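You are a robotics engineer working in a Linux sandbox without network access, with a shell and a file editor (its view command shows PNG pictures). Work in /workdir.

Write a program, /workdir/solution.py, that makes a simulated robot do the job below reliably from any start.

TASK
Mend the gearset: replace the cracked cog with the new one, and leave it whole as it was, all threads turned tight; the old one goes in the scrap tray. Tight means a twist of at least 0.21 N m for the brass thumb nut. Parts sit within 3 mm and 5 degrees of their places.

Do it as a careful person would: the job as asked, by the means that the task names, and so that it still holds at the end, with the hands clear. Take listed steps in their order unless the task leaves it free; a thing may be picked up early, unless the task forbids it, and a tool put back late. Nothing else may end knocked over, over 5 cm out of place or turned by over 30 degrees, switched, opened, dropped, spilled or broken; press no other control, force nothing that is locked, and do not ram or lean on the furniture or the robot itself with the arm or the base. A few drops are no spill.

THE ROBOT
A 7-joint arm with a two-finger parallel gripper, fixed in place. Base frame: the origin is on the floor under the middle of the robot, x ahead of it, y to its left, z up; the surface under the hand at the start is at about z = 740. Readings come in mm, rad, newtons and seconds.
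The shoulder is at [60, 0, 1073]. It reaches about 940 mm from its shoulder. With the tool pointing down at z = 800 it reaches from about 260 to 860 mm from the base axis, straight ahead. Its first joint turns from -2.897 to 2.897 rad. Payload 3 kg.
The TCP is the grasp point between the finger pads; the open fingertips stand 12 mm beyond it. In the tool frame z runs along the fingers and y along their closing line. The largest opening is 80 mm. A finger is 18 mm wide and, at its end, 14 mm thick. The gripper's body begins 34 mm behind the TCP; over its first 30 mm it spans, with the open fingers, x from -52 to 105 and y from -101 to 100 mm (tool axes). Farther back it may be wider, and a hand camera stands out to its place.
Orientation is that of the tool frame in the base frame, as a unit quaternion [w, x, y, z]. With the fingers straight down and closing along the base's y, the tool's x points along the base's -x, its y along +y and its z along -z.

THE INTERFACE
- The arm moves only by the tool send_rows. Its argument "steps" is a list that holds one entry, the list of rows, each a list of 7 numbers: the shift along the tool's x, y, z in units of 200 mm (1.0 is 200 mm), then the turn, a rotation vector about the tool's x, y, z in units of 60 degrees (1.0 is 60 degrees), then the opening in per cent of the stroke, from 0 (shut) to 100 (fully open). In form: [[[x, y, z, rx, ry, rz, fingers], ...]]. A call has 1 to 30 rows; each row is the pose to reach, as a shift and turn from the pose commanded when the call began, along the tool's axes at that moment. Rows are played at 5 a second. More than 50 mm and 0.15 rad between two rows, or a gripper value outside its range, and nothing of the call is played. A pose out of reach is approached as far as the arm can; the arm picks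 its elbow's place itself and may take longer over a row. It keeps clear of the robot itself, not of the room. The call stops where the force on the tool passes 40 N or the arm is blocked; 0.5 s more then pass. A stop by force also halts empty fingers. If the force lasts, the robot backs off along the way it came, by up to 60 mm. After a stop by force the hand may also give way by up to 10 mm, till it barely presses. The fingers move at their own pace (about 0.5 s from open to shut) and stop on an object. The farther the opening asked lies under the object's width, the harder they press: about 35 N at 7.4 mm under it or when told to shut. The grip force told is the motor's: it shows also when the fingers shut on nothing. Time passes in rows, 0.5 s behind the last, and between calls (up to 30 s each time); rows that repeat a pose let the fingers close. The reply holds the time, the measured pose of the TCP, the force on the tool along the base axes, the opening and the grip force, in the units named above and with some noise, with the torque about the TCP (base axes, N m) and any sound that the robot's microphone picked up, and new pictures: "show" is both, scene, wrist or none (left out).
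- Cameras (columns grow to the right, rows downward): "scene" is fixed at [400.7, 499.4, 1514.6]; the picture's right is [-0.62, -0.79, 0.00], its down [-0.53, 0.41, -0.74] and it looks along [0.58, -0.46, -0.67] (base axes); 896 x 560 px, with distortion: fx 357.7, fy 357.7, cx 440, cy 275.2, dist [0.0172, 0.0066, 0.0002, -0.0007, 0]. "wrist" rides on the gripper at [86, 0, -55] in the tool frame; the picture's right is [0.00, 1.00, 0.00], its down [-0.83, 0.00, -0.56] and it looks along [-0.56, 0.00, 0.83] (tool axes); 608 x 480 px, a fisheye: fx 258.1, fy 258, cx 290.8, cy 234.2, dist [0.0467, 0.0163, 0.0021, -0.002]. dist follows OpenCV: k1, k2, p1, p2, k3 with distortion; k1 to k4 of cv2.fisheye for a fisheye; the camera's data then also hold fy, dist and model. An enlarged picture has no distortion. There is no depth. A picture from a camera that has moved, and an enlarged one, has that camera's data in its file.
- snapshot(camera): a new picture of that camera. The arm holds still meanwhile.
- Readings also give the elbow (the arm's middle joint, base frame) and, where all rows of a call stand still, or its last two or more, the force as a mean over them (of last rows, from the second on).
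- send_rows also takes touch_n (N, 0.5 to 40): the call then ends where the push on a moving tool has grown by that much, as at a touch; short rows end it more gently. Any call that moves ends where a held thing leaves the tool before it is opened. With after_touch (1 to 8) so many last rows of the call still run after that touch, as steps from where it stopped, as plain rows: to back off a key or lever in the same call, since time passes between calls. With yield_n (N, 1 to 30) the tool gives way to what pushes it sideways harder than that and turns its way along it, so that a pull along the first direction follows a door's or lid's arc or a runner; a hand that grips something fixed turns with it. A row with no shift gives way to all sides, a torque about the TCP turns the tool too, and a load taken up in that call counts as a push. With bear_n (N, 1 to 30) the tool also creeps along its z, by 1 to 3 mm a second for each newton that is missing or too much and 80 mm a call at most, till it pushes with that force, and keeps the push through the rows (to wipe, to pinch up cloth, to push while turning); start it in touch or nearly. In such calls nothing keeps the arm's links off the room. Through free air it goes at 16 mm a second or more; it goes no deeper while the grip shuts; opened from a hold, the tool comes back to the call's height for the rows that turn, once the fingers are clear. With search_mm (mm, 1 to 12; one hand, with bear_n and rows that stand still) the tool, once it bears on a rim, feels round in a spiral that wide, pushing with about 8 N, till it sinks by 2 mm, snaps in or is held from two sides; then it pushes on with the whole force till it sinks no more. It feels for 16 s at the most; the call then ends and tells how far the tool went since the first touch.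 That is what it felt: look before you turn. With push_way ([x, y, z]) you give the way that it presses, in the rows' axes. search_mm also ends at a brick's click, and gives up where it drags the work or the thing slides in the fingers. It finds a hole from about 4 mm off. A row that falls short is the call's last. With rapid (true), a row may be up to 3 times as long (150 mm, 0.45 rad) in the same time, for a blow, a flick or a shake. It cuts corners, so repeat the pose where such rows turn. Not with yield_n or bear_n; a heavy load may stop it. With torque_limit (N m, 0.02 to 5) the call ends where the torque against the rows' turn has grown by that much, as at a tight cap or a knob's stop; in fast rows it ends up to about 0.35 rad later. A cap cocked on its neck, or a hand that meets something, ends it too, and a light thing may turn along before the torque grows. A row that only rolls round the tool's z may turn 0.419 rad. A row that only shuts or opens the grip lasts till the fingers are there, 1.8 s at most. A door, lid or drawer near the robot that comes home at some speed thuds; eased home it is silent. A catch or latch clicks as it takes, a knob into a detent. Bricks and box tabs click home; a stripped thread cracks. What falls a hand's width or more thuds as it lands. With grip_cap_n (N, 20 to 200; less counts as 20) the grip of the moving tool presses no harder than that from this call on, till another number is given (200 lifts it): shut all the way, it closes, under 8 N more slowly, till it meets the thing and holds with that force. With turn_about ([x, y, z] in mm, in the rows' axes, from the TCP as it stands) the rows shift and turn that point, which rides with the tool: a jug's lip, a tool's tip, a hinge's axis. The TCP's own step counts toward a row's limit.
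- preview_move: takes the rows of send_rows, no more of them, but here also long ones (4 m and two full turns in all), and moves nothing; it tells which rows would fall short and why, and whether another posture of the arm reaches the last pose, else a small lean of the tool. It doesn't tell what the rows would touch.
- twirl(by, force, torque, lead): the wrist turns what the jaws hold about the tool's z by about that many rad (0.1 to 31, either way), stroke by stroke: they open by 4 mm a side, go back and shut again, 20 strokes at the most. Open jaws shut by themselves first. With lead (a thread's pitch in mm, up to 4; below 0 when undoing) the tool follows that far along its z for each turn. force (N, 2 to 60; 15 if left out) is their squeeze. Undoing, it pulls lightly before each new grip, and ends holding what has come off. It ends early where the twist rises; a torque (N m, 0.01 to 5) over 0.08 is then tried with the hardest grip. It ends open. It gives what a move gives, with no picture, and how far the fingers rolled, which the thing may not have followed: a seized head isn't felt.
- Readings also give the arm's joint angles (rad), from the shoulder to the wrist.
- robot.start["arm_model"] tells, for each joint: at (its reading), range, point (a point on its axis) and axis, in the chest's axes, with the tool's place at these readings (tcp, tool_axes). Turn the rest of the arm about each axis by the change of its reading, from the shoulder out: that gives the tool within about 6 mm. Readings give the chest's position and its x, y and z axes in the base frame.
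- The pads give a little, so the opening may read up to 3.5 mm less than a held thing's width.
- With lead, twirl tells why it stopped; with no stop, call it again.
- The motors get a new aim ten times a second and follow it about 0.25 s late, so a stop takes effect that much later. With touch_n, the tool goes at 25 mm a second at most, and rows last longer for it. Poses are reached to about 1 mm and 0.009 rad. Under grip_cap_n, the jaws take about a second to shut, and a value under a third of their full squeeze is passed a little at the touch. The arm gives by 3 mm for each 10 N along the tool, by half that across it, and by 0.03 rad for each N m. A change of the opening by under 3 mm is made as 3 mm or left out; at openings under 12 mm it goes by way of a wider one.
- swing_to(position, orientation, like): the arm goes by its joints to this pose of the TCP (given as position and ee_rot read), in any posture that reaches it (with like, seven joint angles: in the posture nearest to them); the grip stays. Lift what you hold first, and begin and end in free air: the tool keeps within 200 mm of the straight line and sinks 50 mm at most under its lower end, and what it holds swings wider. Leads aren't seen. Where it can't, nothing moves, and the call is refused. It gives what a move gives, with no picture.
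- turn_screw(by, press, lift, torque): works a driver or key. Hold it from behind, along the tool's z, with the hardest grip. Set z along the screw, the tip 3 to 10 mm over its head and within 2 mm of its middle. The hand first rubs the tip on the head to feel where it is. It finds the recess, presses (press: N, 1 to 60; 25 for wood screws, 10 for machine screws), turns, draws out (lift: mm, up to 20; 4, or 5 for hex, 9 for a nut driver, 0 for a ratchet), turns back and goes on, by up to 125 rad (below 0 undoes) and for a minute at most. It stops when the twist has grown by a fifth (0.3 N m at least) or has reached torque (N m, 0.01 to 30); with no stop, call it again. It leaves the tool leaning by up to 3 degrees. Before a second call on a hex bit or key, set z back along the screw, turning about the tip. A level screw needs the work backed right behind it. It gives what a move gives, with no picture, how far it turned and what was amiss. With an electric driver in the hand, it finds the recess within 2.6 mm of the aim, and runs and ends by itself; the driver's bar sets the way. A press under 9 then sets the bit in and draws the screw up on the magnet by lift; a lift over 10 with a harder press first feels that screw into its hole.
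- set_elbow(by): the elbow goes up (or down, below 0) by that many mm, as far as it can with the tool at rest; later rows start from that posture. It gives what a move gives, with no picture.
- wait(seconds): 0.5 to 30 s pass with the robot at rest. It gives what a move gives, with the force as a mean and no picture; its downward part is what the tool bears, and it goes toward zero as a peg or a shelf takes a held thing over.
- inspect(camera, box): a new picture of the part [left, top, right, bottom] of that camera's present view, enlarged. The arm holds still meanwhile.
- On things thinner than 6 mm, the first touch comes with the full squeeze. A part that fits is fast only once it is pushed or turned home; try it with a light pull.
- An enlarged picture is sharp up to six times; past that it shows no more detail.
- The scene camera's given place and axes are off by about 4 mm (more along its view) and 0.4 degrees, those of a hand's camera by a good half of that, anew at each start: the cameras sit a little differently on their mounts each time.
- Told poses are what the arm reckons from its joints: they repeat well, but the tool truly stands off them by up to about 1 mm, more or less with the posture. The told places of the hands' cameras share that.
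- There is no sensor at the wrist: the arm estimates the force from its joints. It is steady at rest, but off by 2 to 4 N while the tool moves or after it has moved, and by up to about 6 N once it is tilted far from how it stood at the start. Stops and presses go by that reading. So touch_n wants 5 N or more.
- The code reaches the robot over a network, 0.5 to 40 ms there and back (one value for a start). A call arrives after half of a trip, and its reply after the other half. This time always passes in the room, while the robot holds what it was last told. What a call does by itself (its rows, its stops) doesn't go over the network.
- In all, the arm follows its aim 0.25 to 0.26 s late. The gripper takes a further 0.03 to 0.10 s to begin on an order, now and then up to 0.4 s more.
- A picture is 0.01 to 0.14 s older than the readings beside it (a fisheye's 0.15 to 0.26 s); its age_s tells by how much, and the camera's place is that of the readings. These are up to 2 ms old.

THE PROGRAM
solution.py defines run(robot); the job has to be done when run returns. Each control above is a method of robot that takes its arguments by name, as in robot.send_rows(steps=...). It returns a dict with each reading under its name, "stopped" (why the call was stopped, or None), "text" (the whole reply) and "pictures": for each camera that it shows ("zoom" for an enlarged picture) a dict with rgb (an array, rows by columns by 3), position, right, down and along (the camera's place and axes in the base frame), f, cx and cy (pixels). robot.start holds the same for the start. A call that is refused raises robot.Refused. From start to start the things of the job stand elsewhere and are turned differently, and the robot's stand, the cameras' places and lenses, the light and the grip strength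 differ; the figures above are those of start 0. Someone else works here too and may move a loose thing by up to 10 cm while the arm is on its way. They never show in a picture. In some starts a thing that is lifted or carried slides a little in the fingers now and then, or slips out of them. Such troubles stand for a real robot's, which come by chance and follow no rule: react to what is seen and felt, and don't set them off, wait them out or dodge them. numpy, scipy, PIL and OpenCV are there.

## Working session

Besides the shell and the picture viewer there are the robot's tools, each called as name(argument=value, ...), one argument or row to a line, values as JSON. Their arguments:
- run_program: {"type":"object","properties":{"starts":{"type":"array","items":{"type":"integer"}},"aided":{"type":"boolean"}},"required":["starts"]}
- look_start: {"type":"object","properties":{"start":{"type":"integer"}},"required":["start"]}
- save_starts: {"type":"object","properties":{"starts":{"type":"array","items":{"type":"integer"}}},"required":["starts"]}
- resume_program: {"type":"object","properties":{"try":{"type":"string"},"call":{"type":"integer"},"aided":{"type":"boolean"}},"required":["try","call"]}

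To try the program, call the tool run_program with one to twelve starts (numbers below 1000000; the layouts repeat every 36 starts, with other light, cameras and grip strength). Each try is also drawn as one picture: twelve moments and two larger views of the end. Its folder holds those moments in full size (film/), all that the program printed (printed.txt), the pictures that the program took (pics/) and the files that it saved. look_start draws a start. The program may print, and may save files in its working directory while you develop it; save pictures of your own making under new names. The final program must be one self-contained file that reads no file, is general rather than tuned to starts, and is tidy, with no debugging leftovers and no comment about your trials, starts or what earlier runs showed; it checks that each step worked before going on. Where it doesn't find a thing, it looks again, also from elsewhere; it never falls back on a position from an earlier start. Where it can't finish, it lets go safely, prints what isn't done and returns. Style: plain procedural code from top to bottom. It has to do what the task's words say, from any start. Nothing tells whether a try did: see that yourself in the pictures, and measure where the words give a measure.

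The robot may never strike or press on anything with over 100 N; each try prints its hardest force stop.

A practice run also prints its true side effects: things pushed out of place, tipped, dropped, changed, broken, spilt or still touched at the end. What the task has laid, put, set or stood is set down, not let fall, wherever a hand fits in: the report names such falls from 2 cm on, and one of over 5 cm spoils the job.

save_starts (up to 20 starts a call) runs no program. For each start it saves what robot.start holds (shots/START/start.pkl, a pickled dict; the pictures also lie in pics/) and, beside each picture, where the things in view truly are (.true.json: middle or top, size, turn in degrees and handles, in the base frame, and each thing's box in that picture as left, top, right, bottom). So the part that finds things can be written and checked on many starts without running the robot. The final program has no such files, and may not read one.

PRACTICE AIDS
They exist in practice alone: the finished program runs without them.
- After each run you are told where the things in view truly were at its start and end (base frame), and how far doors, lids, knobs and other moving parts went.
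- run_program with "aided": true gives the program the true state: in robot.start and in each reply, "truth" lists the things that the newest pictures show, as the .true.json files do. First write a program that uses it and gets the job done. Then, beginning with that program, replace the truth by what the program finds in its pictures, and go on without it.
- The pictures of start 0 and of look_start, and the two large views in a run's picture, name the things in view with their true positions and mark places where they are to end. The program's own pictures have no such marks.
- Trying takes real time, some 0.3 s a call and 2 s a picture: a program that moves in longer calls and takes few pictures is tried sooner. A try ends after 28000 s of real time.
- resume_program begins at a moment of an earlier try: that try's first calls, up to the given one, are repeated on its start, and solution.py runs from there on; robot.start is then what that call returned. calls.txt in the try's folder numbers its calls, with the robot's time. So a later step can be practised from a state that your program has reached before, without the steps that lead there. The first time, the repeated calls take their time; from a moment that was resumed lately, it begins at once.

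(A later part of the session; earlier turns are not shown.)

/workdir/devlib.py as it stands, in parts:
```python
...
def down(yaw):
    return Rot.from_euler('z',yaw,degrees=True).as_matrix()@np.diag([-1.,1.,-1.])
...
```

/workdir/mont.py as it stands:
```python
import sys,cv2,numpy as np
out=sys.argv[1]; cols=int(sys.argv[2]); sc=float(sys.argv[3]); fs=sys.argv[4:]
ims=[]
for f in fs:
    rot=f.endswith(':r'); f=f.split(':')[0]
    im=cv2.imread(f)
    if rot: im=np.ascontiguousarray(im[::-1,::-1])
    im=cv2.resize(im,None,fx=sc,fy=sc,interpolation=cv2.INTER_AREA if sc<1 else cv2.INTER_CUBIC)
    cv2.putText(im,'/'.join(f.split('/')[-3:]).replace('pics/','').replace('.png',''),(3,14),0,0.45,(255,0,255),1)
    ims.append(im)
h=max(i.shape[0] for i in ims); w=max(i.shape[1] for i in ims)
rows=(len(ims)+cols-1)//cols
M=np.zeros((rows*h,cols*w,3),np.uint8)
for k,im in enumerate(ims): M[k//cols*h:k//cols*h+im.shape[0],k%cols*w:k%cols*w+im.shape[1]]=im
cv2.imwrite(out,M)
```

run_program(
  starts=[0,1,3,5,8,10,13,16,17,21,22,27],
  aided=true,
)

```text
start 0: the program ran to its end; ended at 26 s after 18 calls; force stops 0; side effects: none; picture: runs/012_start0/film.png
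truly, at the start (base frame, mm): ring gear middle [635.0, 95.0, 762.0], turned -90.0 degrees; sun gear middle [635.0, 95.0, 792.0], turned -90.0 degrees; cog middle [440.0, 137.0, 756.0], turned -131.0 degrees; cog middle [657.0, 57.0, 770.0], turned -60.0 degrees; cog middle [657.0, 133.0, 770.0], turned 60.0 degrees; clear guard middle [635.0, 95.0, 801.0], turned -90.0 degrees; brass thumb nut middle [635.0, 199.0, 803.0], turned -90.0 degrees; brass thumb nut middle [635.0, -9.0, 803.0], turned -90.0 degrees; red hand knob middle [635.0, 95.0, 823.0], turned -90.0 degrees; cracked cog middle [591.0, 95.0, 770.0], turned 180.0 degrees; scrap tray top [641.0, -261.0, 744.0], turned -73.0 degrees; scrap tray middle [641.0, -261.0, 755.0], turned -73.0 degrees; leaflet middle [858.0, 73.0, 873.0], turned -91.0 degrees
truly, at the end (base frame, mm): ring gear middle [635.0, 95.0, 762.0], turned -90.0 degrees; sun gear middle [635.0, 95.0, 792.0], turned -90.0 degrees; cog middle [440.0, 137.0, 756.0], turned -131.0 degrees; cog middle [657.0, 57.0, 770.0], turned -60.0 degrees; cog middle [657.0, 133.0, 770.0], turned 60.0 degrees; clear guard middle [635.0, 95.0, 801.0], turned -90.0 degrees; brass thumb nut middle [635.0, 199.0, 803.0], turned -90.0 degrees; brass thumb nut middle [635.0, -9.0, 803.0], turned -90.0 degrees; red hand knob middle [635.0, 95.0, 823.0], turned -90.0 degrees; cracked cog middle [591.0, 95.0, 770.0], turned 180.0 degrees; scrap tray top [641.0, -261.0, 744.0], turned -73.0 degrees; leaflet middle [858.0, 73.0, 873.0], turned -91.0 degrees; scrap tray middle [641.0, -261.0, 755.0], turned -73.0 degrees
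           t=0.0 p=[ 532.3  -65.3 1071.1] yaw=-0.1 z=[ 0.11 -0.  ] F=[0. 0. 0.] M=[0. 0. 0.] w=80.0 gf=0.0 stop= 
move       t=2.5 p=[ 634.8   95.8 1088.8] yaw=9.4 z=[-0.24  0.1 ] F=[ 0.3 -0.9  0.2] M=[0.13 0.02 0.01] w=80.0 gf=0.0 stop= 
move       t=6.4 p=[ 635.1   94.4 1090.3] yaw=129.3 z=[ 0.1  -0.05] F=[-0.5 -1.3  1.1] M=[ 0.11 -0.05 -0.1 ] w=80.0 gf=0.2 stop= 
move       t=10.1 p=[635.1  94.6 930.1] yaw=-170.6 z=[-0.11 -0.01] F=[-0.7 -2.2 -1. ] M=[ 0.17 -0.06 -0.07] w=80.0 gf=0.0 stop= 
move       t=14.1 p=[634.7  95.4 929.4] yaw=99.3 z=[ 0. -0.] F=[ 1.2 -1.8 -0.3] M=[0.19 0.14 0.08] w=80.0 gf=0.1 stop= 
move       t=18.2 p=[635.4  94.6 929.9] yaw=9.1 z=[0. 0.] F=[-0.7  0.  -0.1] M=[-0.04 -0.04 -0.14] w=80.0 gf=0.1 stop= 
move       t=22.1 p=[635.1  95.2 930. ] yaw=-80.7 z=[-0.16 -0.01] F=[ 0.9 -1.5  0.2] M=[ 0.14  0.08 -0.05] w=80.0 gf=0.0 stop= 
move       t=26.1 p=[634.7  95.6 880. ] yaw=9.6 z=[0.33 0.14] F=[-0.1 -1.3  0. ] M=[ 0.22 -0.02 -0.09] w=80.0 gf=0.1 stop=

start 1: the program ran to its end; ended at 27 s after 18 calls; force stops 0; side effects: none; picture: runs/012_start1/film.png
truly, at the start (base frame, mm): ring gear middle [685.0, 145.0, 762.0], turned -90.0 degrees; sun gear middle [685.0, 145.0, 792.0], turned -90.0 degrees; cog middle [776.0, 357.0, 756.0], turned 156.0 degrees; cog middle [707.0, 107.0, 770.0], turned -60.0 degrees; cog middle [707.0, 183.0, 770.0], turned 60.0 degrees; clear guard middle [685.0, 145.0, 801.0], turned -90.0 degrees; brass thumb nut middle [685.0, 249.0, 803.0], turned -90.0 degrees; brass thumb nut middle [685.0, 41.0, 803.0], turned -90.0 degrees; red hand knob middle [685.0, 145.0, 823.0], turned -90.0 degrees; cracked cog middle [641.0, 145.0, 770.0], turned 180.0 degrees; scrap tray top [703.0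, -60.0, 744.0], turned -96.0 degrees
truly, at the end (base frame, mm): ring gear middle [685.0, 145.0, 762.0], turned -90.0 degrees; sun gear middle [685.0, 145.0, 792.0], turned -90.0 degrees; cog middle [776.0, 357.0, 756.0], turned 156.0 degrees; cog middle [707.0, 107.0, 770.0], turned -60.0 degrees; cog middle [707.0, 183.0, 770.0], turned 60.0 degrees; clear guard middle [685.0, 145.0, 801.0], turned -90.0 degrees; brass thumb nut middle [685.0, 249.0, 803.0], turned -90.0 degrees; brass thumb nut middle [685.0, 41.0, 803.0], turned -90.0 degrees; red hand knob middle [685.0, 145.0, 823.0], turned -90.0 degrees; cracked cog middle [641.0, 145.0, 770.0], turned 180.0 degrees; scrap tray top [703.0, -60.0, 744.0], turned -96.0 degrees; scrap tray middle [703.0, -60.0, 755.0], turned -96.0 degrees; leaflet middle [930.0, 124.0, 873.0], turned -89.0 degrees
           t=0.0 p=[ 406.2  281.9 1069. ] yaw=-0.0 z=[0. 0.] F=[0. 0. 0.] M=[0. 0. 0.] w=79.9 gf=0.1 stop= 
move       t=2.9 p=[ 685.4  144.1 1088.7] yaw=13.0 z=[-0.34 -0.04] F=[ 1.7 -0.9 -1. ] M=[ 0.17 -0.13  0.01] w=79.9 gf=0.0 stop= 
move       t=7.0 p=[ 684.4  145.2 1090.5] yaw=133.3 z=[0.05 0.11] F=[ 2.5  0.2 -0.7] M=[0.02 0.06 0.03] w=79.9 gf=0.1 stop= 
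move       t=10.7 p=[685.  144.8 928.5] yaw=-167.1 z=[ 0.25 -0.2 ] F=[2.5 0.  1. ] M=[-0.02  0.17 -0.05] w=79.9 gf=0.1 stop= 
move       t=14.6 p=[684.7 145.5 929.8] yaw=103.1 z=[-0.61  0.34] F=[ 1.9 -0.1 -0.3] M=[ 0.    0.2  -0.07] w=79.9 gf=0.0 stop= 
move       t=18.7 p=[685.6 144.2 929.9] yaw=13.2 z=[ 0.13 -0.1 ] F=[2.  0.2 0.7] M=[-0.01  0.   -0.15] w=79.9 gf=0.1 stop= 
move       t=22.8 p=[685.6 145.7 930.7] yaw=-77.2 z=[ 0.25 -0.05] F=[ 2.7 -0.2  0.7] M=[0.09 0.1  0.  ] w=79.9 gf=0.0 stop= 
move       t=27.0 p=[685.3 145.3 880. ] yaw=13.2 z=[-0.05  0.46] F=[1.2 1.4 0. ] M=[-0.09 -0.03 -0.02] w=79.9 gf=0.1 stop=

start 3: the program ran to its end; ended at 27 s after 18 calls; force stops 0; side effects: none; picture: runs/012_start3/film.png
truly, at the start (base frame, mm): ring gear middle [685.0, 145.0, 762.0], turned -90.0 degrees; sun gear middle [685.0, 145.0, 792.0], turned -90.0 degrees; cog middle [696.0, 428.0, 756.0], turned -77.0 degrees; cog middle [707.0, 107.0, 770.0], turned -60.0 degrees; cog middle [707.0, 183.0, 770.0], turned 60.0 degrees; clear guard middle [685.0, 145.0, 801.0], turned -90.0 degrees; brass thumb nut middle [685.0, 249.0, 803.0], turned -90.0 degrees; brass thumb nut middle [685.0, 41.0, 803.0], turned -90.0 degrees; red hand knob middle [685.0, 145.0, 823.0], turned -90.0 degrees; cracked cog middle [641.0, 145.0, 770.0], turned -180.0 degrees; scrap tray top [735.0, -130.0, 744.0], turned -121.0 degrees; scrap tray middle [735.0, -130.0, 755.0], turned -121.0 degrees
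truly, at the end (base frame, mm): ring gear middle [685.0, 145.0, 762.0], turned -90.0 degrees; sun gear middle [685.0, 145.0, 792.0], turned -90.0 degrees; cog middle [696.0, 428.0, 756.0], turned -77.0 degrees; cog middle [707.0, 107.0, 770.0], turned -60.0 degrees; cog middle [707.0, 183.0, 770.0], turned 60.0 degrees; clear guard middle [685.0, 145.0, 801.0], turned -90.0 degrees; brass thumb nut middle [685.0, 249.0, 803.0], turned -90.0 degrees; brass thumb nut middle [685.0, 41.0, 803.0], turned -90.0 degrees; red hand knob middle [685.0, 145.0, 823.0], turned -90.0 degrees; cracked cog middle [641.0, 145.0, 770.0], turned -180.0 degrees; scrap tray top [735.0, -130.0, 744.0], turned -121.0 degrees; leaflet middle [919.0, 196.0, 873.0], turned -95.0 degrees; scrap tray middle [735.0, -130.0, 755.0], turned -121.0 degrees
           t=0.0 p=[ 431.2  -66.  1070.2] yaw=-0.0 z=[0.   0.11] F=[0. 0. 0.] M=[0. 0. 0.] w=80.0 gf=0.1 stop= 
move       t=3.2 p=[ 684.4  144.8 1089.2] yaw=13.1 z=[-0.09 -0.24] F=[-0.3 -0.1 -1. ] M=[ 0.04 -0.07 -0.22] w=80.0 gf=0.0 stop= 
move       t=7.2 p=[ 685.5  144.7 1090.1] yaw=133.2 z=[-0.05 -0.11] F=[ 0.1  0.4 -0.7] M=[-0.03 -0.12 -0.07] w=80.0 gf=0.1 stop= 
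move       t=10.8 p=[684.6 145.1 929.1] yaw=-167.0 z=[ 0.14 -0.21] F=[ 1.8  0.5 -1.3] M=[ 0.01  0.11 -0.04] w=80.0 gf=0.1 stop= 
move       t=14.7 p=[685.5 145.6 930.4] yaw=103.1 z=[-0.21 -0.27] F=[ 0.1  0.1 -0.4] M=[-0.02 -0.16 -0.08] w=80.0 gf=0.1 stop= 
move       t=18.8 p=[684.9 144.6 929.9] yaw=12.9 z=[0.11 0.01] F=[ 1.3  0.2 -0.4] M=[-0.03  0.07 -0.15] w=80.0 gf=0.1 stop= 
move       t=22.6 p=[685.  145.3 930.4] yaw=-76.8 z=[0. 0.] F=[ 0.1 -0.7 -0.7] M=[ 0.   -0.01  0.01] w=80.0 gf=0.1 stop= 
move       t=26.8 p=[684.9 144.6 880.3] yaw=13.0 z=[-0.11 -0.01] F=[-0.2  0.1 -1.2] M=[-0.05 -0.03 -0.13] w=80.0 gf=0.0 stop=

start 5: the program ran to its end; ended at 28 s after 18 calls; force stops 0; side effects: none; picture: runs/012_start5/film.png
truly, at the start (base frame, mm): ring gear middle [417.0, 622.0, 762.0], turned -45.0 degrees; sun gear middle [417.0, 622.0, 792.0], turned -45.0 degrees; cog middle [150.0, 731.0, 756.0], turned 68.0 degrees; cog middle [460.0, 611.0, 770.0], turned -15.0 degrees; cog middle [406.0, 665.0, 770.0], turned 105.0 degrees; clear guard middle [417.0, 622.0, 801.0], turned -45.0 degrees; brass thumb nut middle [344.0, 696.0, 803.0], turned -45.0 degrees; brass thumb nut middle [491.0, 549.0, 803.0], turned -45.0 degrees; red hand knob middle [417.0, 622.0, 823.0], turned -45.0 degrees; cracked cog middle [386.0, 591.0, 770.0], turned -135.0 degrees; scrap tray top [554.0, 441.0, 744.0], turned -69.0 degrees; scrap tray middle [554.0, 441.0, 755.0], turned -69.0 degrees
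truly, at the end (base frame, mm): ring gear middle [417.0, 622.0, 762.0], turned -45.0 degrees; sun gear middle [417.0, 622.0, 792.0], turned -45.0 degrees; cog middle [150.0, 731.0, 756.0], turned 68.0 degrees; cog middle [460.0, 611.0, 770.0], turned -15.0 degrees; cog middle [406.0, 665.0, 770.0], turned 105.0 degrees; clear guard middle [417.0, 622.0, 801.0], turned -45.0 degrees; brass thumb nut middle [344.0, 696.0, 803.0], turned -45.0 degrees; brass thumb nut middle [491.0, 549.0, 803.0], turned -45.0 degrees; red hand knob middle [417.0, 622.0, 823.0], turned -45.0 degrees; cracked cog middle [386.0, 591.0, 770.0], turned -135.0 degrees; scrap tray top [554.0, 441.0, 744.0], turned -69.0 degrees; leaflet middle [590.0, 790.0, 873.0], turned -45.0 degrees; scrap tray middle [554.0, 441.0, 755.0], turned -69.0 degrees
           t=0.0 p=[ 403.   205.7 1078.3] yaw=0.1 z=[0. 0.] F=[0. 0. 0.] M=[0. 0. 0.] w=80.0 gf=0.1 stop= 
move       t=3.8 p=[ 403.7  599.  1089.9] yaw=60.1 z=[ 0.06 -0.1 ] F=[ 0.8  0.9 -0.8] M=[-0.04  0.05 -0.14] w=80.0 gf=0.1 stop= 
move       t=7.9 p=[ 403.8  597.8 1090.4] yaw=-179.8 z=[0.11 0.23] F=[ 0.7  0.8 -1. ] M=[-0.06  0.12 -0.12] w=80.0 gf=0.0 stop= 
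move       t=11.7 p=[417.  621.8 929.5] yaw=-119.9 z=[0.1  0.06] F=[ 0.8  2.2 -0.8] M=[-0.18  0.07  0.01] w=80.0 gf=0.1 stop= 
move       t=15.6 p=[417.2 622.6 930.4] yaw=150.5 z=[-0.5 -0.1] F=[ 0.7  0.8 -0.8] M=[-0.11  0.06 -0.04] w=80.0 gf=0.1 stop= 
move       t=19.7 p=[416.6 622.2 929.9] yaw=60.1 z=[-0.07  0.35] F=[ 0.1  0.2 -0.9] M=[ 0.01  0.05 -0.05] w=80.0 gf=0.1 stop= 
move       t=23.6 p=[416.9 621.9 930.3] yaw=-30.0 z=[0. 0.] F=[ 0.   1.7 -0.9] M=[-0.18  0.03 -0.09] w=80.0 gf=0.1 stop= 
move       t=27.8 p=[416.8 622.2 878.7] yaw=59.9 z=[-0.04 -0.16] F=[0.  0.8 0.3] M=[-0.06  0.02  0.  ] w=80.0 gf=0.0 stop=

start 8: the program ran to its end; ended at 28 s after 18 calls; force stops 0; side effects: none; picture: runs/012_start8/film.png
truly, at the start (base frame, mm): ring gear middle [608.0, 332.0, 762.0], turned 135.0 degrees; sun gear middle [608.0, 332.0, 792.0], turned 135.0 degrees; cog middle [831.0, 192.0, 756.0], turned -45.0 degrees; cog middle [566.0, 344.0, 770.0], turned 165.0 degrees; cog middle [620.0, 290.0, 770.0], turned -75.0 degrees; clear guard middle [608.0, 332.0, 801.0], turned 135.0 degrees; brass thumb nut middle [682.0, 259.0, 803.0], turned 135.0 degrees; brass thumb nut middle [535.0, 406.0, 803.0], turned 135.0 degrees; red hand knob middle [608.0, 332.0, 823.0], turned 135.0 degrees; cracked cog middle [639.0, 363.0, 770.0], turned 45.0 degrees; scrap tray top [288.0, 429.0, 744.0], turned 98.0 degrees; leaflet middle [455.0, 134.0, 873.0], turned 137.0 degrees
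truly, at the end (base frame, mm): ring gear middle [608.0, 332.0, 762.0], turned 135.0 degrees; sun gear middle [608.0, 332.0, 792.0], turned 135.0 degrees; cog middle [831.0, 192.0, 756.0], turned -45.0 degrees; cog middle [566.0, 344.0, 770.0], turned 165.0 degrees; cog middle [620.0, 290.0, 770.0], turned -75.0 degrees; clear guard middle [608.0, 332.0, 801.0], turned 135.0 degrees; brass thumb nut middle [682.0, 259.0, 803.0], turned 135.0 degrees; brass thumb nut middle [535.0, 406.0, 803.0], turned 135.0 degrees; red hand knob middle [608.0, 332.0, 823.0], turned 135.0 degrees; cracked cog middle [639.0, 363.0, 770.0], turned 45.0 degrees; scrap tray top [288.0, 429.0, 744.0], turned 98.0 degrees; leaflet middle [455.0, 134.0, 873.0], turned 137.0 degrees; scrap tray middle [288.0, 429.0, 755.0], turned 98.0 degrees
           t=0.0 p=[ 476.1 -150.  1096.5] yaw=-0.0 z=[0. 0.] F=[0. 0. 0.] M=[0. 0. 0.] w=80.0 gf=0.0 stop= 
move       t=4.0 p=[ 608.4  332.2 1089.4] yaw=31.3 z=[ 0.03 -0.11] F=[-0.3 -0.8  0.3] M=[ 0.02 -0.1  -0.14] w=80.0 gf=0.0 stop= 
move       t=8.0 p=[ 608.   332.2 1090.1] yaw=151.2 z=[-0.22  0.06] F=[ 0.  -1.1  1. ] M=[ 0.19 -0.15  0.07] w=80.0 gf=0.1 stop= 
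move       t=11.8 p=[607.9 332.2 929.5] yaw=-148.9 z=[-0.13 -0.39] F=[ 0.2  0.6 -0.1] M=[ 0.   -0.06  0.1 ] w=80.0 gf=0.0 stop= 
move       t=15.8 p=[608.2 331.6 929.7] yaw=121.4 z=[-0.26  0.01] F=[-0.4  0.   0.9] M=[ 0.02 -0.13  0.03] w=80.0 gf=0.0 stop= 
move       t=19.9 p=[607.5 332.6 929.9] yaw=31.0 z=[ 0.25 -0.05] F=[-0.6  0.1 -0.3] M=[ 0.04  0.04 -0.02] w=80.0 gf=0.1 stop= 
move       t=23.9 p=[608.1 332.2 930.6] yaw=-58.9 z=[0.07 0.36] F=[-0.5  0.   0. ] M=[ 0.05 -0.23  0.  ] w=80.0 gf=0.1 stop= 
move       t=28.2 p=[608.  331.8 879.2] yaw=31.4 z=[-0.3 -0.2] F=[ 0.3 -0.5  0.3] M=[ 0.21 -0.03 -0.09] w=80.0 gf=0.1 stop=

start 10: the program ran to its end; ended at 29 s after 18 calls; force stops 0; side effects: none; picture: runs/012_start10/film.png
truly, at the start (base frame, mm): ring gear middle [453.0, 658.0, 762.0], turned -45.0 degrees; sun gear middle [453.0, 658.0, 792.0], turned -45.0 degrees; cog middle [346.0, 569.0, 756.0], turned 46.0 degrees; cog middle [495.0, 646.0, 770.0], turned -15.0 degrees; cog middle [441.0, 700.0, 770.0], turned 105.0 degrees; clear guard middle [453.0, 658.0, 801.0], turned -45.0 degrees; brass thumb nut middle [379.0, 731.0, 803.0], turned -45.0 degrees; brass thumb nut middle [526.0, 584.0, 803.0], turned -45.0 degrees; red hand knob middle [453.0, 658.0, 823.0], turned -45.0 degrees; cracked cog middle [421.0, 626.0, 770.0], turned -135.0 degrees; scrap tray top [601.0, 438.0, 744.0], turned -37.0 degrees
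truly, at the end (base frame, mm): ring gear middle [453.0, 658.0, 762.0], turned -45.0 degrees; sun gear middle [453.0, 658.0, 792.0], turned -45.0 degrees; cog middle [346.0, 569.0, 756.0], turned 46.0 degrees; cog middle [495.0, 646.0, 770.0], turned -15.0 degrees; cog middle [441.0, 700.0, 770.0], turned 105.0 degrees; clear guard middle [453.0, 658.0, 801.0], turned -45.0 degrees; brass thumb nut middle [379.0, 731.0, 803.0], turned -45.0 degrees; brass thumb nut middle [526.0, 584.0, 803.0], turned -45.0 degrees; red hand knob middle [453.0, 658.0, 823.0], turned -45.0 degrees; cracked cog middle [421.0, 626.0, 770.0], turned -135.0 degrees; scrap tray top [601.0, 438.0, 744.0], turned -37.0 degrees; leaflet middle [632.0, 784.0, 873.0], turned -43.0 degrees; scrap tray middle [601.0, 438.0, 755.0], turned -37.0 degrees
           t=0.0 p=[ -46.2  465.9 1103.2] yaw=-0.1 z=[-0.23  0.  ] F=[0. 0. 0.] M=[0. 0. 0.] w=79.9 gf=0.1 stop= 
move       t=4.0 p=[ 414.   592.  1091.8] yaw=59.1 z=[0.3  0.17] F=[ 0.5 -1.1 -0.7] M=[ 0.1  -0.11 -0.22] w=79.9 gf=0.1 stop= 
move       t=8.1 p=[ 413.9  592.7 1089.8] yaw=179.1 z=[-0.   -0.34] F=[ 0.5 -0.9 -0.1] M=[ 0.12  0.04 -0.17] w=79.9 gf=0.1 stop= 
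move       t=12.1 p=[454.  657.7 930.3] yaw=-120.7 z=[0. 0.] F=[-0.5  0.6  0. ] M=[-0.04 -0.15 -0.2 ] w=79.9 gf=0.2 stop= 
move       t=16.2 p=[452.6 658.8 930.4] yaw=149.1 z=[-0.19  0.17] F=[-0.2 -1.6  0. ] M=[ 0.08 -0.27 -0.01] w=79.9 gf=0.1 stop= 
move       t=20.3 p=[453.  657.9 929.9] yaw=59.2 z=[ 0.16 -0.04] F=[ 0.3 -0.7 -0.8] M=[ 0.   -0.09 -0.05] w=79.9 gf=0.0 stop= 
move       t=24.4 p=[453.2 658.  930.4] yaw=-30.9 z=[-0.08  0.14] F=[0.3 0.  0. ] M=[0.07 0.   0.02] w=79.9 gf=0.1 stop= 
move       t=28.5 p=[453.2 657.9 879.2] yaw=59.1 z=[-0.1  -0.06] F=[ 0.  -0.4  0.2] M=[-0.07 -0.13 -0.08] w=79.9 gf=0.1 stop=

start 13: the program ran to its end; ended at 26 s after 18 calls; force stops 0; side effects: none; picture: runs/012_start13/film.png
truly, at the start (base frame, mm): ring gear middle [635.0, 145.0, 762.0], turned -90.0 degrees; sun gear middle [635.0, 145.0, 792.0], turned -90.0 degrees; cog middle [645.0, 339.0, 756.0], turned -123.0 degrees; cog middle [657.0, 107.0, 770.0], turned -60.0 degrees; cog middle [657.0, 183.0, 770.0], turned 60.0 degrees; clear guard middle [635.0, 145.0, 801.0], turned -90.0 degrees; brass thumb nut middle [635.0, 249.0, 803.0], turned -90.0 degrees; brass thumb nut middle [635.0, 41.0, 803.0], turned -90.0 degrees; red hand knob middle [635.0, 145.0, 823.0], turned -90.0 degrees; cracked cog middle [591.0, 145.0, 770.0], turned -180.0 degrees; scrap tray top [666.0, -165.0, 744.0], turned -90.0 degrees
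truly, at the end (base frame, mm): ring gear middle [635.0, 145.0, 762.0], turned -90.0 degrees; sun gear middle [635.0, 145.0, 792.0], turned -90.0 degrees; cog middle [645.0, 339.0, 756.0], turned -123.0 degrees; cog middle [657.0, 107.0, 770.0], turned -60.0 degrees; cog middle [657.0, 183.0, 770.0], turned 60.0 degrees; clear guard middle [635.0, 145.0, 801.0], turned -90.0 degrees; brass thumb nut middle [635.0, 249.0, 803.0], turned -90.0 degrees; brass thumb nut middle [635.0, 41.0, 803.0], turned -90.0 degrees; red hand knob middle [635.0, 145.0, 823.0], turned -90.0 degrees; cracked cog middle [591.0, 145.0, 770.0], turned -180.0 degrees; scrap tray top [666.0, -165.0, 744.0], turned -90.0 degrees; leaflet middle [855.0, 141.0, 873.0], turned -93.0 degrees; scrap tray middle [666.0, -165.0, 755.0], turned -90.0 degrees
           t=0.0 p=[ 494.2   75.6 1094.9] yaw=-0.0 z=[0. 0.] F=[0. 0. 0.] M=[0. 0. 0.] w=79.9 gf=0.0 stop= 
move       t=2.4 p=[ 635.   144.8 1089.9] yaw=14.1 z=[-0.11 -0.01] F=[-0.9 -2.1 -0.9] M=[ 0.12 -0.2   0.05] w=79.9 gf=0.1 stop= 
move       t=6.6 p=[ 634.8  145.3 1090.1] yaw=134.1 z=[0.26 0.02] F=[ 1.  -0.7 -0.5] M=[ 0.11 -0.01  0.  ] w=79.9 gf=0.2 stop= 
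move       t=10.2 p=[634.8 144.5 930.2] yaw=-166.1 z=[ 0.16 -0.33] F=[ 0.8 -0.6 -1.4] M=[0.03 0.09 0.1 ] w=79.9 gf=0.1 stop= 
move       t=14.1 p=[635.  145.3 929.8] yaw=104.2 z=[-0.25  0.05] F=[ 1.1 -1.1  0.2] M=[0.13 0.03 0.08] w=79.9 gf=0.1 stop= 
move       t=18.1 p=[635.  144.7 929.9] yaw=14.1 z=[0. 0.] F=[-0.5 -0.5  0.5] M=[ 0.05 -0.11  0.03] w=79.9 gf=0.0 stop= 
move       t=22.0 p=[634.7 144.8 930.2] yaw=-76.0 z=[0.16 0.02] F=[ 0.3 -1.4  0.4] M=[ 0.09 -0.01  0.05] w=79.9 gf=0.0 stop= 
move       t=26.3 p=[634.9 145.5 879.6] yaw=14.4 z=[ 0.17 -0.44] F=[ 1.6 -1.5 -1.6] M=[ 0.11  0.11 -0.06] w=79.9 gf=0.1 stop=

start 16: the program ran to its end; ended at 28 s after 18 calls; force stops 0; side effects: none; picture: runs/012_start16/film.png
truly, at the start (base frame, mm): ring gear middle [295.0, 665.0, 762.0], turned -180.0 degrees; sun gear middle [295.0, 665.0, 792.0], turned -180.0 degrees; cog middle [562.0, 548.0, 756.0], turned 18.0 degrees; cog middle [257.0, 643.0, 770.0], turned -150.0 degrees; cog middle [333.0, 643.0, 770.0], turned -30.0 degrees; clear guard middle [295.0, 665.0, 801.0], turned 180.0 degrees; brass thumb nut middle [399.0, 665.0, 803.0], turned -180.0 degrees; brass thumb nut middle [191.0, 665.0, 803.0], turned -180.0 degrees; red hand knob middle [295.0, 665.0, 823.0], turned -180.0 degrees; cracked cog middle [295.0, 709.0, 770.0], turned 90.0 degrees; scrap tray top [65.0, 637.0, 744.0], turned -148.0 degrees; leaflet middle [286.0, 436.0, 873.0], turned -179.0 degrees
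truly, at the end (base frame, mm): ring gear middle [295.0, 665.0, 762.0], turned -180.0 degrees; sun gear middle [295.0, 665.0, 792.0], turned -180.0 degrees; cog middle [562.0, 548.0, 756.0], turned 18.0 degrees; cog middle [257.0, 643.0, 770.0], turned -150.0 degrees; cog middle [333.0, 643.0, 770.0], turned -30.0 degrees; clear guard middle [295.0, 665.0, 801.0], turned 180.0 degrees; brass thumb nut middle [399.0, 665.0, 803.0], turned -180.0 degrees; brass thumb nut middle [191.0, 665.0, 803.0], turned -180.0 degrees; red hand knob middle [295.0, 665.0, 823.0], turned -180.0 degrees; scrap tray top [65.0, 637.0, 744.0], turned -148.0 degrees; leaflet middle [286.0, 436.0, 873.0], turned -179.0 degrees; scrap tray middle [65.0, 637.0, 755.0], turned -148.0 degrees
           t=0.0 p=[ 435.1  215.2 1087.4] yaw=0.1 z=[0. 0.] F=[0. 0. 0.] M=[0. 0. 0.] w=80.0 gf=0.1 stop= 
move       t=3.9 p=[ 289.3  650.8 1089.9] yaw=70.7 z=[-0.07  0.09] F=[ 0.1  1.5 -0.8] M=[-0.2   0.09  0.18] w=80.0 gf=0.1 stop= 
move       t=7.8 p=[ 290.6  650.2 1090.8] yaw=-169.7 z=[0.23 0.02] F=[ 0.3 -2.  -2. ] M=[0.06 0.02 0.17] w=80.0 gf=0.0 stop= 
move       t=11.7 p=[295.3 664.1 929. ] yaw=-109.3 z=[-0.01  0.41] F=[-0.1  1.1 -1.5] M=[-0.12  0.16  0.4 ] w=80.0 gf=0.0 stop= 
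move       t=15.8 p=[294.1 665.2 930.2] yaw=160.5 z=[-0.21  0.15] F=[ 1.3  0.4 -2. ] M=[-0.24  0.19  0.24] w=80.0 gf=0.1 stop= 
move       t=20.0 p=[295.  664.8 929.7] yaw=70.5 z=[0.09 0.07] F=[ 0.7  1.2 -0.5] M=[-0.2   0.22  0.16] w=80.0 gf=0.0 stop= 
move       t=24.1 p=[294.7 665.5 930.3] yaw=-19.3 z=[0.04 0.23] F=[ 0.6 -1.8 -1.1] M=[0.1  0.19 0.16] w=80.0 gf=0.0 stop= 
move       t=28.3 p=[294.1 665.6 880. ] yaw=70.4 z=[0. 0.] F=[-0.2  1.2 -1.9] M=[-0.22  0.    0.13] w=80.0 gf=0.2 stop=

start 17: the program ran to its end; ended at 28 s after 18 calls; force stops 0; side effects: none; picture: runs/012_start17/film.png
truly, at the start (base frame, mm): ring gear middle [382.0, 658.0, 762.0], turned -45.0 degrees; sun gear middle [382.0, 658.0, 792.0], turned -45.0 degrees; cog middle [69.0, 846.0, 756.0], turned 95.0 degrees; cog middle [424.0, 646.0, 770.0], turned -15.0 degrees; cog middle [370.0, 700.0, 770.0], turned 105.0 degrees; clear guard middle [382.0, 658.0, 801.0], turned -45.0 degrees; brass thumb nut middle [308.0, 731.0, 803.0], turned -45.0 degrees; brass thumb nut middle [455.0, 584.0, 803.0], turned -45.0 degrees; red hand knob middle [382.0, 658.0, 823.0], turned -45.0 degrees; cracked cog middle [351.0, 626.0, 770.0], turned -135.0 degrees; scrap tray top [666.0, 508.0, 744.0], turned -73.0 degrees
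truly, at the end (base frame, mm): ring gear middle [382.0, 658.0, 762.0], turned -45.0 degrees; sun gear middle [382.0, 658.0, 792.0], turned -45.0 degrees; cog middle [69.0, 846.0, 756.0], turned 95.0 degrees; cog middle [424.0, 646.0, 770.0], turned -15.0 degrees; cog middle [370.0, 700.0, 770.0], turned 105.0 degrees; clear guard middle [382.0, 658.0, 801.0], turned -45.0 degrees; brass thumb nut middle [308.0, 731.0, 803.0], turned -45.0 degrees; brass thumb nut middle [455.0, 584.0, 803.0], turned -45.0 degrees; red hand knob middle [382.0, 658.0, 823.0], turned -45.0 degrees; cracked cog middle [351.0, 626.0, 770.0], turned -135.0 degrees; scrap tray top [666.0, 508.0, 744.0], turned -73.0 degrees; leaflet middle [518.0, 849.0, 873.0], turned -50.0 degrees; scrap tray middle [666.0, 508.0, 755.0], turned -73.0 degrees
           t=0.0 p=[ 472.8  198.2 1058.9] yaw=0.2 z=[-0.11 -0.11] F=[0. 0. 0.] M=[0. 0. 0.] w=80.0 gf=0.1 stop= 
move       t=3.6 p=[ 362.6  619.9 1090.3] yaw=64.0 z=[0.13 0.22] F=[0.3 1.4 0. ] M=[-0.17 -0.02  0.09] w=80.0 gf=0.1 stop= 
move       t=7.6 p=[ 363.1  619.4 1090. ] yaw=-176.1 z=[0.23 0.01] F=[-0.1  0.2 -0.9] M=[-0.08 -0.1   0.13] w=80.0 gf=0.0 stop= 
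move       t=11.4 p=[381.8 657.5 929.5] yaw=-115.9 z=[ 0.16 -0.04] F=[ 1.3  0.4 -1.5] M=[0.01 0.19 0.06] w=80.0 gf=0.0 stop= 
move       t=15.6 p=[382.  657.7 929.8] yaw=154.0 z=[-0.2   0.16] F=[0.5 0.7 0.1] M=[-0.01  0.06  0.06] w=80.0 gf=0.1 stop= 
move       t=19.7 p=[382.6 657.8 930.2] yaw=63.8 z=[-0.22  0.13] F=[-0.2  1.2 -0.9] M=[-0.03  0.   -0.04] w=80.0 gf=0.2 stop= 
move       t=23.6 p=[382.1 658.4 930.1] yaw=-25.9 z=[-0.05 -0.22] F=[-0.2  0.1 -0.2] M=[ 0.08 -0.17  0.1 ] w=80.0 gf=0.1 stop= 
move       t=27.7 p=[382.2 657.3 879.9] yaw=63.6 z=[0.23 0.28] F=[0.9 0.2 0.1] M=[ 0.05 -0.05  0.01] w=80.0 gf=0.0 stop=

start 21: the program ran to its end; ended at 28 s after 18 calls; force stops 0; side effects: none; picture: runs/012_start21/film.png
truly, at the start (base frame, mm): ring gear middle [735.0, 195.0, 762.0], turned -90.0 degrees; sun gear middle [735.0, 195.0, 792.0], turned -90.0 degrees; cog middle [591.0, 371.0, 756.0], turned -41.0 degrees; cog middle [757.0, 157.0, 770.0], turned -60.0 degrees; cog middle [757.0, 233.0, 770.0], turned 60.0 degrees; clear guard middle [735.0, 195.0, 801.0], turned -90.0 degrees; brass thumb nut middle [735.0, 299.0, 803.0], turned -90.0 degrees; brass thumb nut middle [735.0, 91.0, 803.0], turned -90.0 degrees; red hand knob middle [735.0, 195.0, 823.0], turned -90.0 degrees; cracked cog middle [691.0, 195.0, 770.0], turned 180.0 degrees; scrap tray top [879.0, -108.0, 744.0], turned -64.0 degrees
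truly, at the end (base frame, mm): ring gear middle [735.0, 195.0, 762.0], turned -90.0 degrees; sun gear middle [735.0, 195.0, 792.0], turned -90.0 degrees; cog middle [591.0, 371.0, 756.0], turned -41.0 degrees; cog middle [757.0, 157.0, 770.0], turned -60.0 degrees; cog middle [757.0, 233.0, 770.0], turned 60.0 degrees; clear guard middle [735.0, 195.0, 801.0], turned -90.0 degrees; brass thumb nut middle [735.0, 299.0, 803.0], turned -90.0 degrees; brass thumb nut middle [735.0, 91.0, 803.0], turned -90.0 degrees; red hand knob middle [735.0, 195.0, 823.0], turned -90.0 degrees; cracked cog middle [691.0, 195.0, 770.0], turned 180.0 degrees; scrap tray top [879.0, -108.0, 744.0], turned -64.0 degrees; leaflet middle [963.0, 231.0, 873.0], turned -85.0 degrees; scrap tray middle [879.0, -108.0, 755.0], turned -64.0 degrees
           t=0.0 p=[ 295.7  475.3 1100.1] yaw=-0.0 z=[0. 0.] F=[0. 0. 0.] M=[0. 0. 0.] w=79.9 gf=0.1 stop= 
move       t=4.1 p=[ 722.7  191.2 1090.6] yaw=16.0 z=[-0.11 -0.02] F=[ 0.   1.5 -0.7] M=[-0.16  0.22  0.11] w=79.9 gf=0.0 stop= 
move       t=8.3 p=[ 722.5  191.9 1089.8] yaw=136.5 z=[-0.02  0.26] F=[ 0.5  2.2 -1. ] M=[-0.12 -0.02  0.11] w=79.9 gf=0.0 stop= 
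move       t=12.0 p=[735.1 194.6 929.5] yaw=-163.9 z=[-0.02  0.11] F=[-0.1  0.8 -1.6] M=[-0.19  0.04  0.09] w=79.9 gf=0.0 stop= 
move       t=15.9 p=[733.9 195.  929.2] yaw=106.0 z=[-0.12 -0.34] F=[-1.2  1.7 -1.6] M=[-0.25 -0.09  0.04] w=79.9 gf=0.0 stop= 
move       t=19.9 p=[735.3 194.4 929.6] yaw=16.1 z=[-0.11 -0.02] F=[1.2 2.2 1. ] M=[-0.12  0.16  0.03] w=79.9 gf=0.1 stop= 
move       t=24.1 p=[735.3 194.6 929.9] yaw=-73.7 z=[ 0.28 -0.21] F=[-0.3  3.7 -0.8] M=[-0.42 -0.04  0.03] w=79.9 gf=0.0 stop= 
move       t=28.3 p=[735.2 194.2 881.1] yaw=15.9 z=[-0.23 -0.03] F=[-0.7  0.6 -0.5] M=[-0.14 -0.1  -0.04] w=79.9 gf=0.0 stop=

start 22: the program ran to its end; ended at 27 s after 18 calls; force stops 0; side effects: none; picture: runs/012_start22/film.png
truly, at the start (base frame, mm): ring gear middle [635.0, 245.0, 762.0], turned -90.0 degrees; sun gear middle [635.0, 245.0, 792.0], turned -90.0 degrees; cog middle [591.0, 516.0, 756.0], turned -166.0 degrees; cog middle [657.0, 207.0, 770.0], turned -60.0 degrees; cog middle [657.0, 283.0, 770.0], turned 60.0 degrees; clear guard middle [635.0, 245.0, 801.0], turned -90.0 degrees; brass thumb nut middle [635.0, 349.0, 803.0], turned -90.0 degrees; brass thumb nut middle [635.0, 141.0, 803.0], turned -90.0 degrees; red hand knob middle [635.0, 245.0, 823.0], turned -90.0 degrees; cracked cog middle [591.0, 245.0, 770.0], turned -180.0 degrees; scrap tray top [610.0, -41.0, 744.0], turned -75.0 degrees
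truly, at the end (base frame, mm): ring gear middle [635.0, 245.0, 762.0], turned -90.0 degrees; sun gear middle [635.0, 245.0, 792.0], turned -90.0 degrees; cog middle [591.0, 516.0, 756.0], turned -166.0 degrees; cog middle [657.0, 207.0, 770.0], turned -60.0 degrees; cog middle [657.0, 283.0, 770.0], turned 60.0 degrees; clear guard middle [635.0, 245.0, 801.0], turned -90.0 degrees; brass thumb nut middle [635.0, 349.0, 803.0], turned -90.0 degrees; brass thumb nut middle [635.0, 141.0, 803.0], turned -90.0 degrees; red hand knob middle [635.0, 245.0, 823.0], turned -90.0 degrees; cracked cog middle [591.0, 245.0, 770.0], turned -180.0 degrees; scrap tray top [610.0, -41.0, 744.0], turned -75.0 degrees; leaflet middle [864.0, 221.0, 873.0], turned -85.0 degrees; scrap tray middle [610.0, -41.0, 755.0], turned -75.0 degrees
           t=0.0 p=[ 339.3  306.7 1103.1] yaw=-0.0 z=[0. 0.] F=[0. 0. 0.] M=[0. 0. 0.] w=80.1 gf=0.0 stop= 
move       t=2.9 p=[ 635.2  244.9 1089.5] yaw=23.1 z=[ 0.07 -0.34] F=[-0.4 -0.4 -0.3] M=[0.1  0.05 0.19] w=80.1 gf=0.0 stop= 
move       t=7.0 p=[ 634.9  245.  1090.3] yaw=143.1 z=[-0.07  0.14] F=[-0.7 -0.3 -0.1] M=[ 0.23 -0.11  0.16] w=80.1 gf=0.2 stop= 
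move       t=10.8 p=[634.8 244.4 929.6] yaw=-156.7 z=[-0.2  -0.16] F=[ 0.3 -0.2  0.8] M=[0.1  0.12 0.06] w=80.1 gf=0.0 stop= 
move       t=14.9 p=[635.2 245.3 930.7] yaw=112.8 z=[0.48 0.51] F=[0.8 0.1 1.2] M=[0.  0.1 0. ] w=80.1 gf=0.1 stop= 
move       t=18.8 p=[634.7 244.5 930.8] yaw=23.0 z=[-0.09 -0.14] F=[-0.4  0.2  0.5] M=[ 0.01 -0.01  0.07] w=80.1 gf=0.1 stop= 
move       t=22.6 p=[635.2 244.9 930.2] yaw=-67.2 z=[0.06 0.1 ] F=[0.5 0.8 0. ] M=[-0.02  0.07 -0.02] w=80.1 gf=0.1 stop= 
move       t=27.0 p=[634.4 245.4 880.5] yaw=23.3 z=[ 0.07 -0.34] F=[0.  0.1 0.2] M=[0.   0.05 0.21] w=80.1 gf=0.0 stop=

start 27: the program ran to its end; ended at 28 s after 18 calls; force stops 0; side effects: none; picture: runs/012_start27/film.png
truly, at the start (base frame, mm): ring gear middle [346.0, 693.0, 762.0], turned -45.0 degrees; sun gear middle [346.0, 693.0, 792.0], turned -45.0 degrees; cog middle [167.0, 803.0, 756.0], turned -5.0 degrees; cog middle [389.0, 682.0, 770.0], turned -15.0 degrees; cog middle [335.0, 735.0, 770.0], turned 105.0 degrees; clear guard middle [346.0, 693.0, 801.0], turned -45.0 degrees; brass thumb nut middle [273.0, 767.0, 803.0], turned -45.0 degrees; brass thumb nut middle [420.0, 619.0, 803.0], turned -45.0 degrees; red hand knob middle [346.0, 693.0, 823.0], turned -45.0 degrees; cracked cog middle [315.0, 662.0, 770.0], turned -135.0 degrees; scrap tray top [565.0, 502.0, 744.0], turned -50.0 degrees; scrap tray middle [565.0, 502.0, 755.0], turned -50.0 degrees
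truly, at the end (base frame, mm): ring gear middle [346.0, 693.0, 762.0], turned -45.0 degrees; sun gear middle [346.0, 693.0, 792.0], turned -45.0 degrees; cog middle [167.0, 803.0, 756.0], turned -5.0 degrees; cog middle [389.0, 682.0, 770.0], turned -15.0 degrees; cog middle [335.0, 735.0, 770.0], turned 105.0 degrees; clear guard middle [346.0, 693.0, 801.0], turned -45.0 degrees; brass thumb nut middle [273.0, 767.0, 803.0], turned -45.0 degrees; brass thumb nut middle [420.0, 619.0, 803.0], turned -45.0 degrees; red hand knob middle [346.0, 693.0, 823.0], turned -45.0 degrees; cracked cog middle [315.0, 662.0, 770.0], turned -135.0 degrees; scrap tray top [565.0, 502.0, 744.0], turned -50.0 degrees; leaflet middle [446.0, 910.0, 873.0], turned -48.0 degrees; scrap tray middle [565.0, 502.0, 755.0], turned -50.0 degrees
           t=0.0 p=[ 448.2  226.8 1009.8] yaw=0.1 z=[0. 0.] F=[0. 0. 0.] M=[0. 0. 0.] w=80.1 gf=0.0 stop= 
move       t=3.7 p=[ 323.   638.2 1089.2] yaw=67.6 z=[-0.19 -0.13] F=[-1.4  1.1  0.9] M=[-0.17 -0.01  0.27] w=80.1 gf=0.0 stop= 
move       t=7.9 p=[ 323.5  637.8 1090.6] yaw=-172.5 z=[0.1  0.24] F=[0.2 0.7 0.3] M=[0.02 0.06 0.17] w=80.1 gf=0.0 stop= 
move       t=11.9 p=[347.1 692.6 929.8] yaw=-112.2 z=[0.09 0.48] F=[ 0.6  0.2 -0.2] M=[0.06 0.1  0.11] w=80.1 gf=0.1 stop= 
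move       t=16.1 p=[346.  692.8 930.1] yaw=157.4 z=[-0.16 -0.2 ] F=[-0.6 -0.9  0.2] M=[ 0.19 -0.02  0.07] w=80.1 gf=0.0 stop= 
move       t=20.0 p=[345.5 692.9 929.8] yaw=67.6 z=[-0.03  0.25] F=[-0.5 -0.9  0.2] M=[0.18 0.07 0.15] w=80.1 gf=0.2 stop= 
move       t=24.0 p=[345.4 693.2 929.9] yaw=-22.4 z=[-0.07 -0.34] F=[-0.4  0.   0.5] M=[0.1  0.09 0.15] w=80.1 gf=0.2 stop= 
move       t=28.1 p=[346.4 692.4 879.8] yaw=67.6 z=[0.16 0.38] F=[-0.7  0.7  0.9] M=[-0.11  0.07  0.08] w=80.1 gf=0.0 stop=
```

```bash
cd /workdir; ls runs
```

```text
003_start0
004_start0
005_start0
006_start0
007_start0
008_start0
009_start0
010_start0
011_start0
012_start0
012_start1
012_start10
012_start13
012_start16
012_start17
012_start21
012_start22
012_start27
012_start3
012_start5
012_start8
```

```bash
cd /workdir
ls runs/012_start0/pics | tr '\n' ' '; python3 mont.py tmp/m.png 4 0.8 $(for s in 0 1 3 5 8 10 13 16 17 21 22 27; do ls runs/012_start$s/pics/*_wrist.png | sed -n 2p; done)
```

```text
000_scene.json 000_scene.png 000_wrist.json 000_wrist.png 002_wrist.json 002_wrist.png 003_wrist.json 003_wrist.png 006_wrist.json 006_wrist.png 007_zoom.json 007_zoom.png 009_wrist.json 009_wrist.png 011_zoom.json 011_zoom.png 013_wrist.json 013_wrist.png 014_zoom.json 014_zoom.png 016_wrist.json 016_wrist.png 018_zoom.json 018_zoom.png 020_wrist.json 020_wrist.png 021_zoom.json 021_zoom.png 
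```

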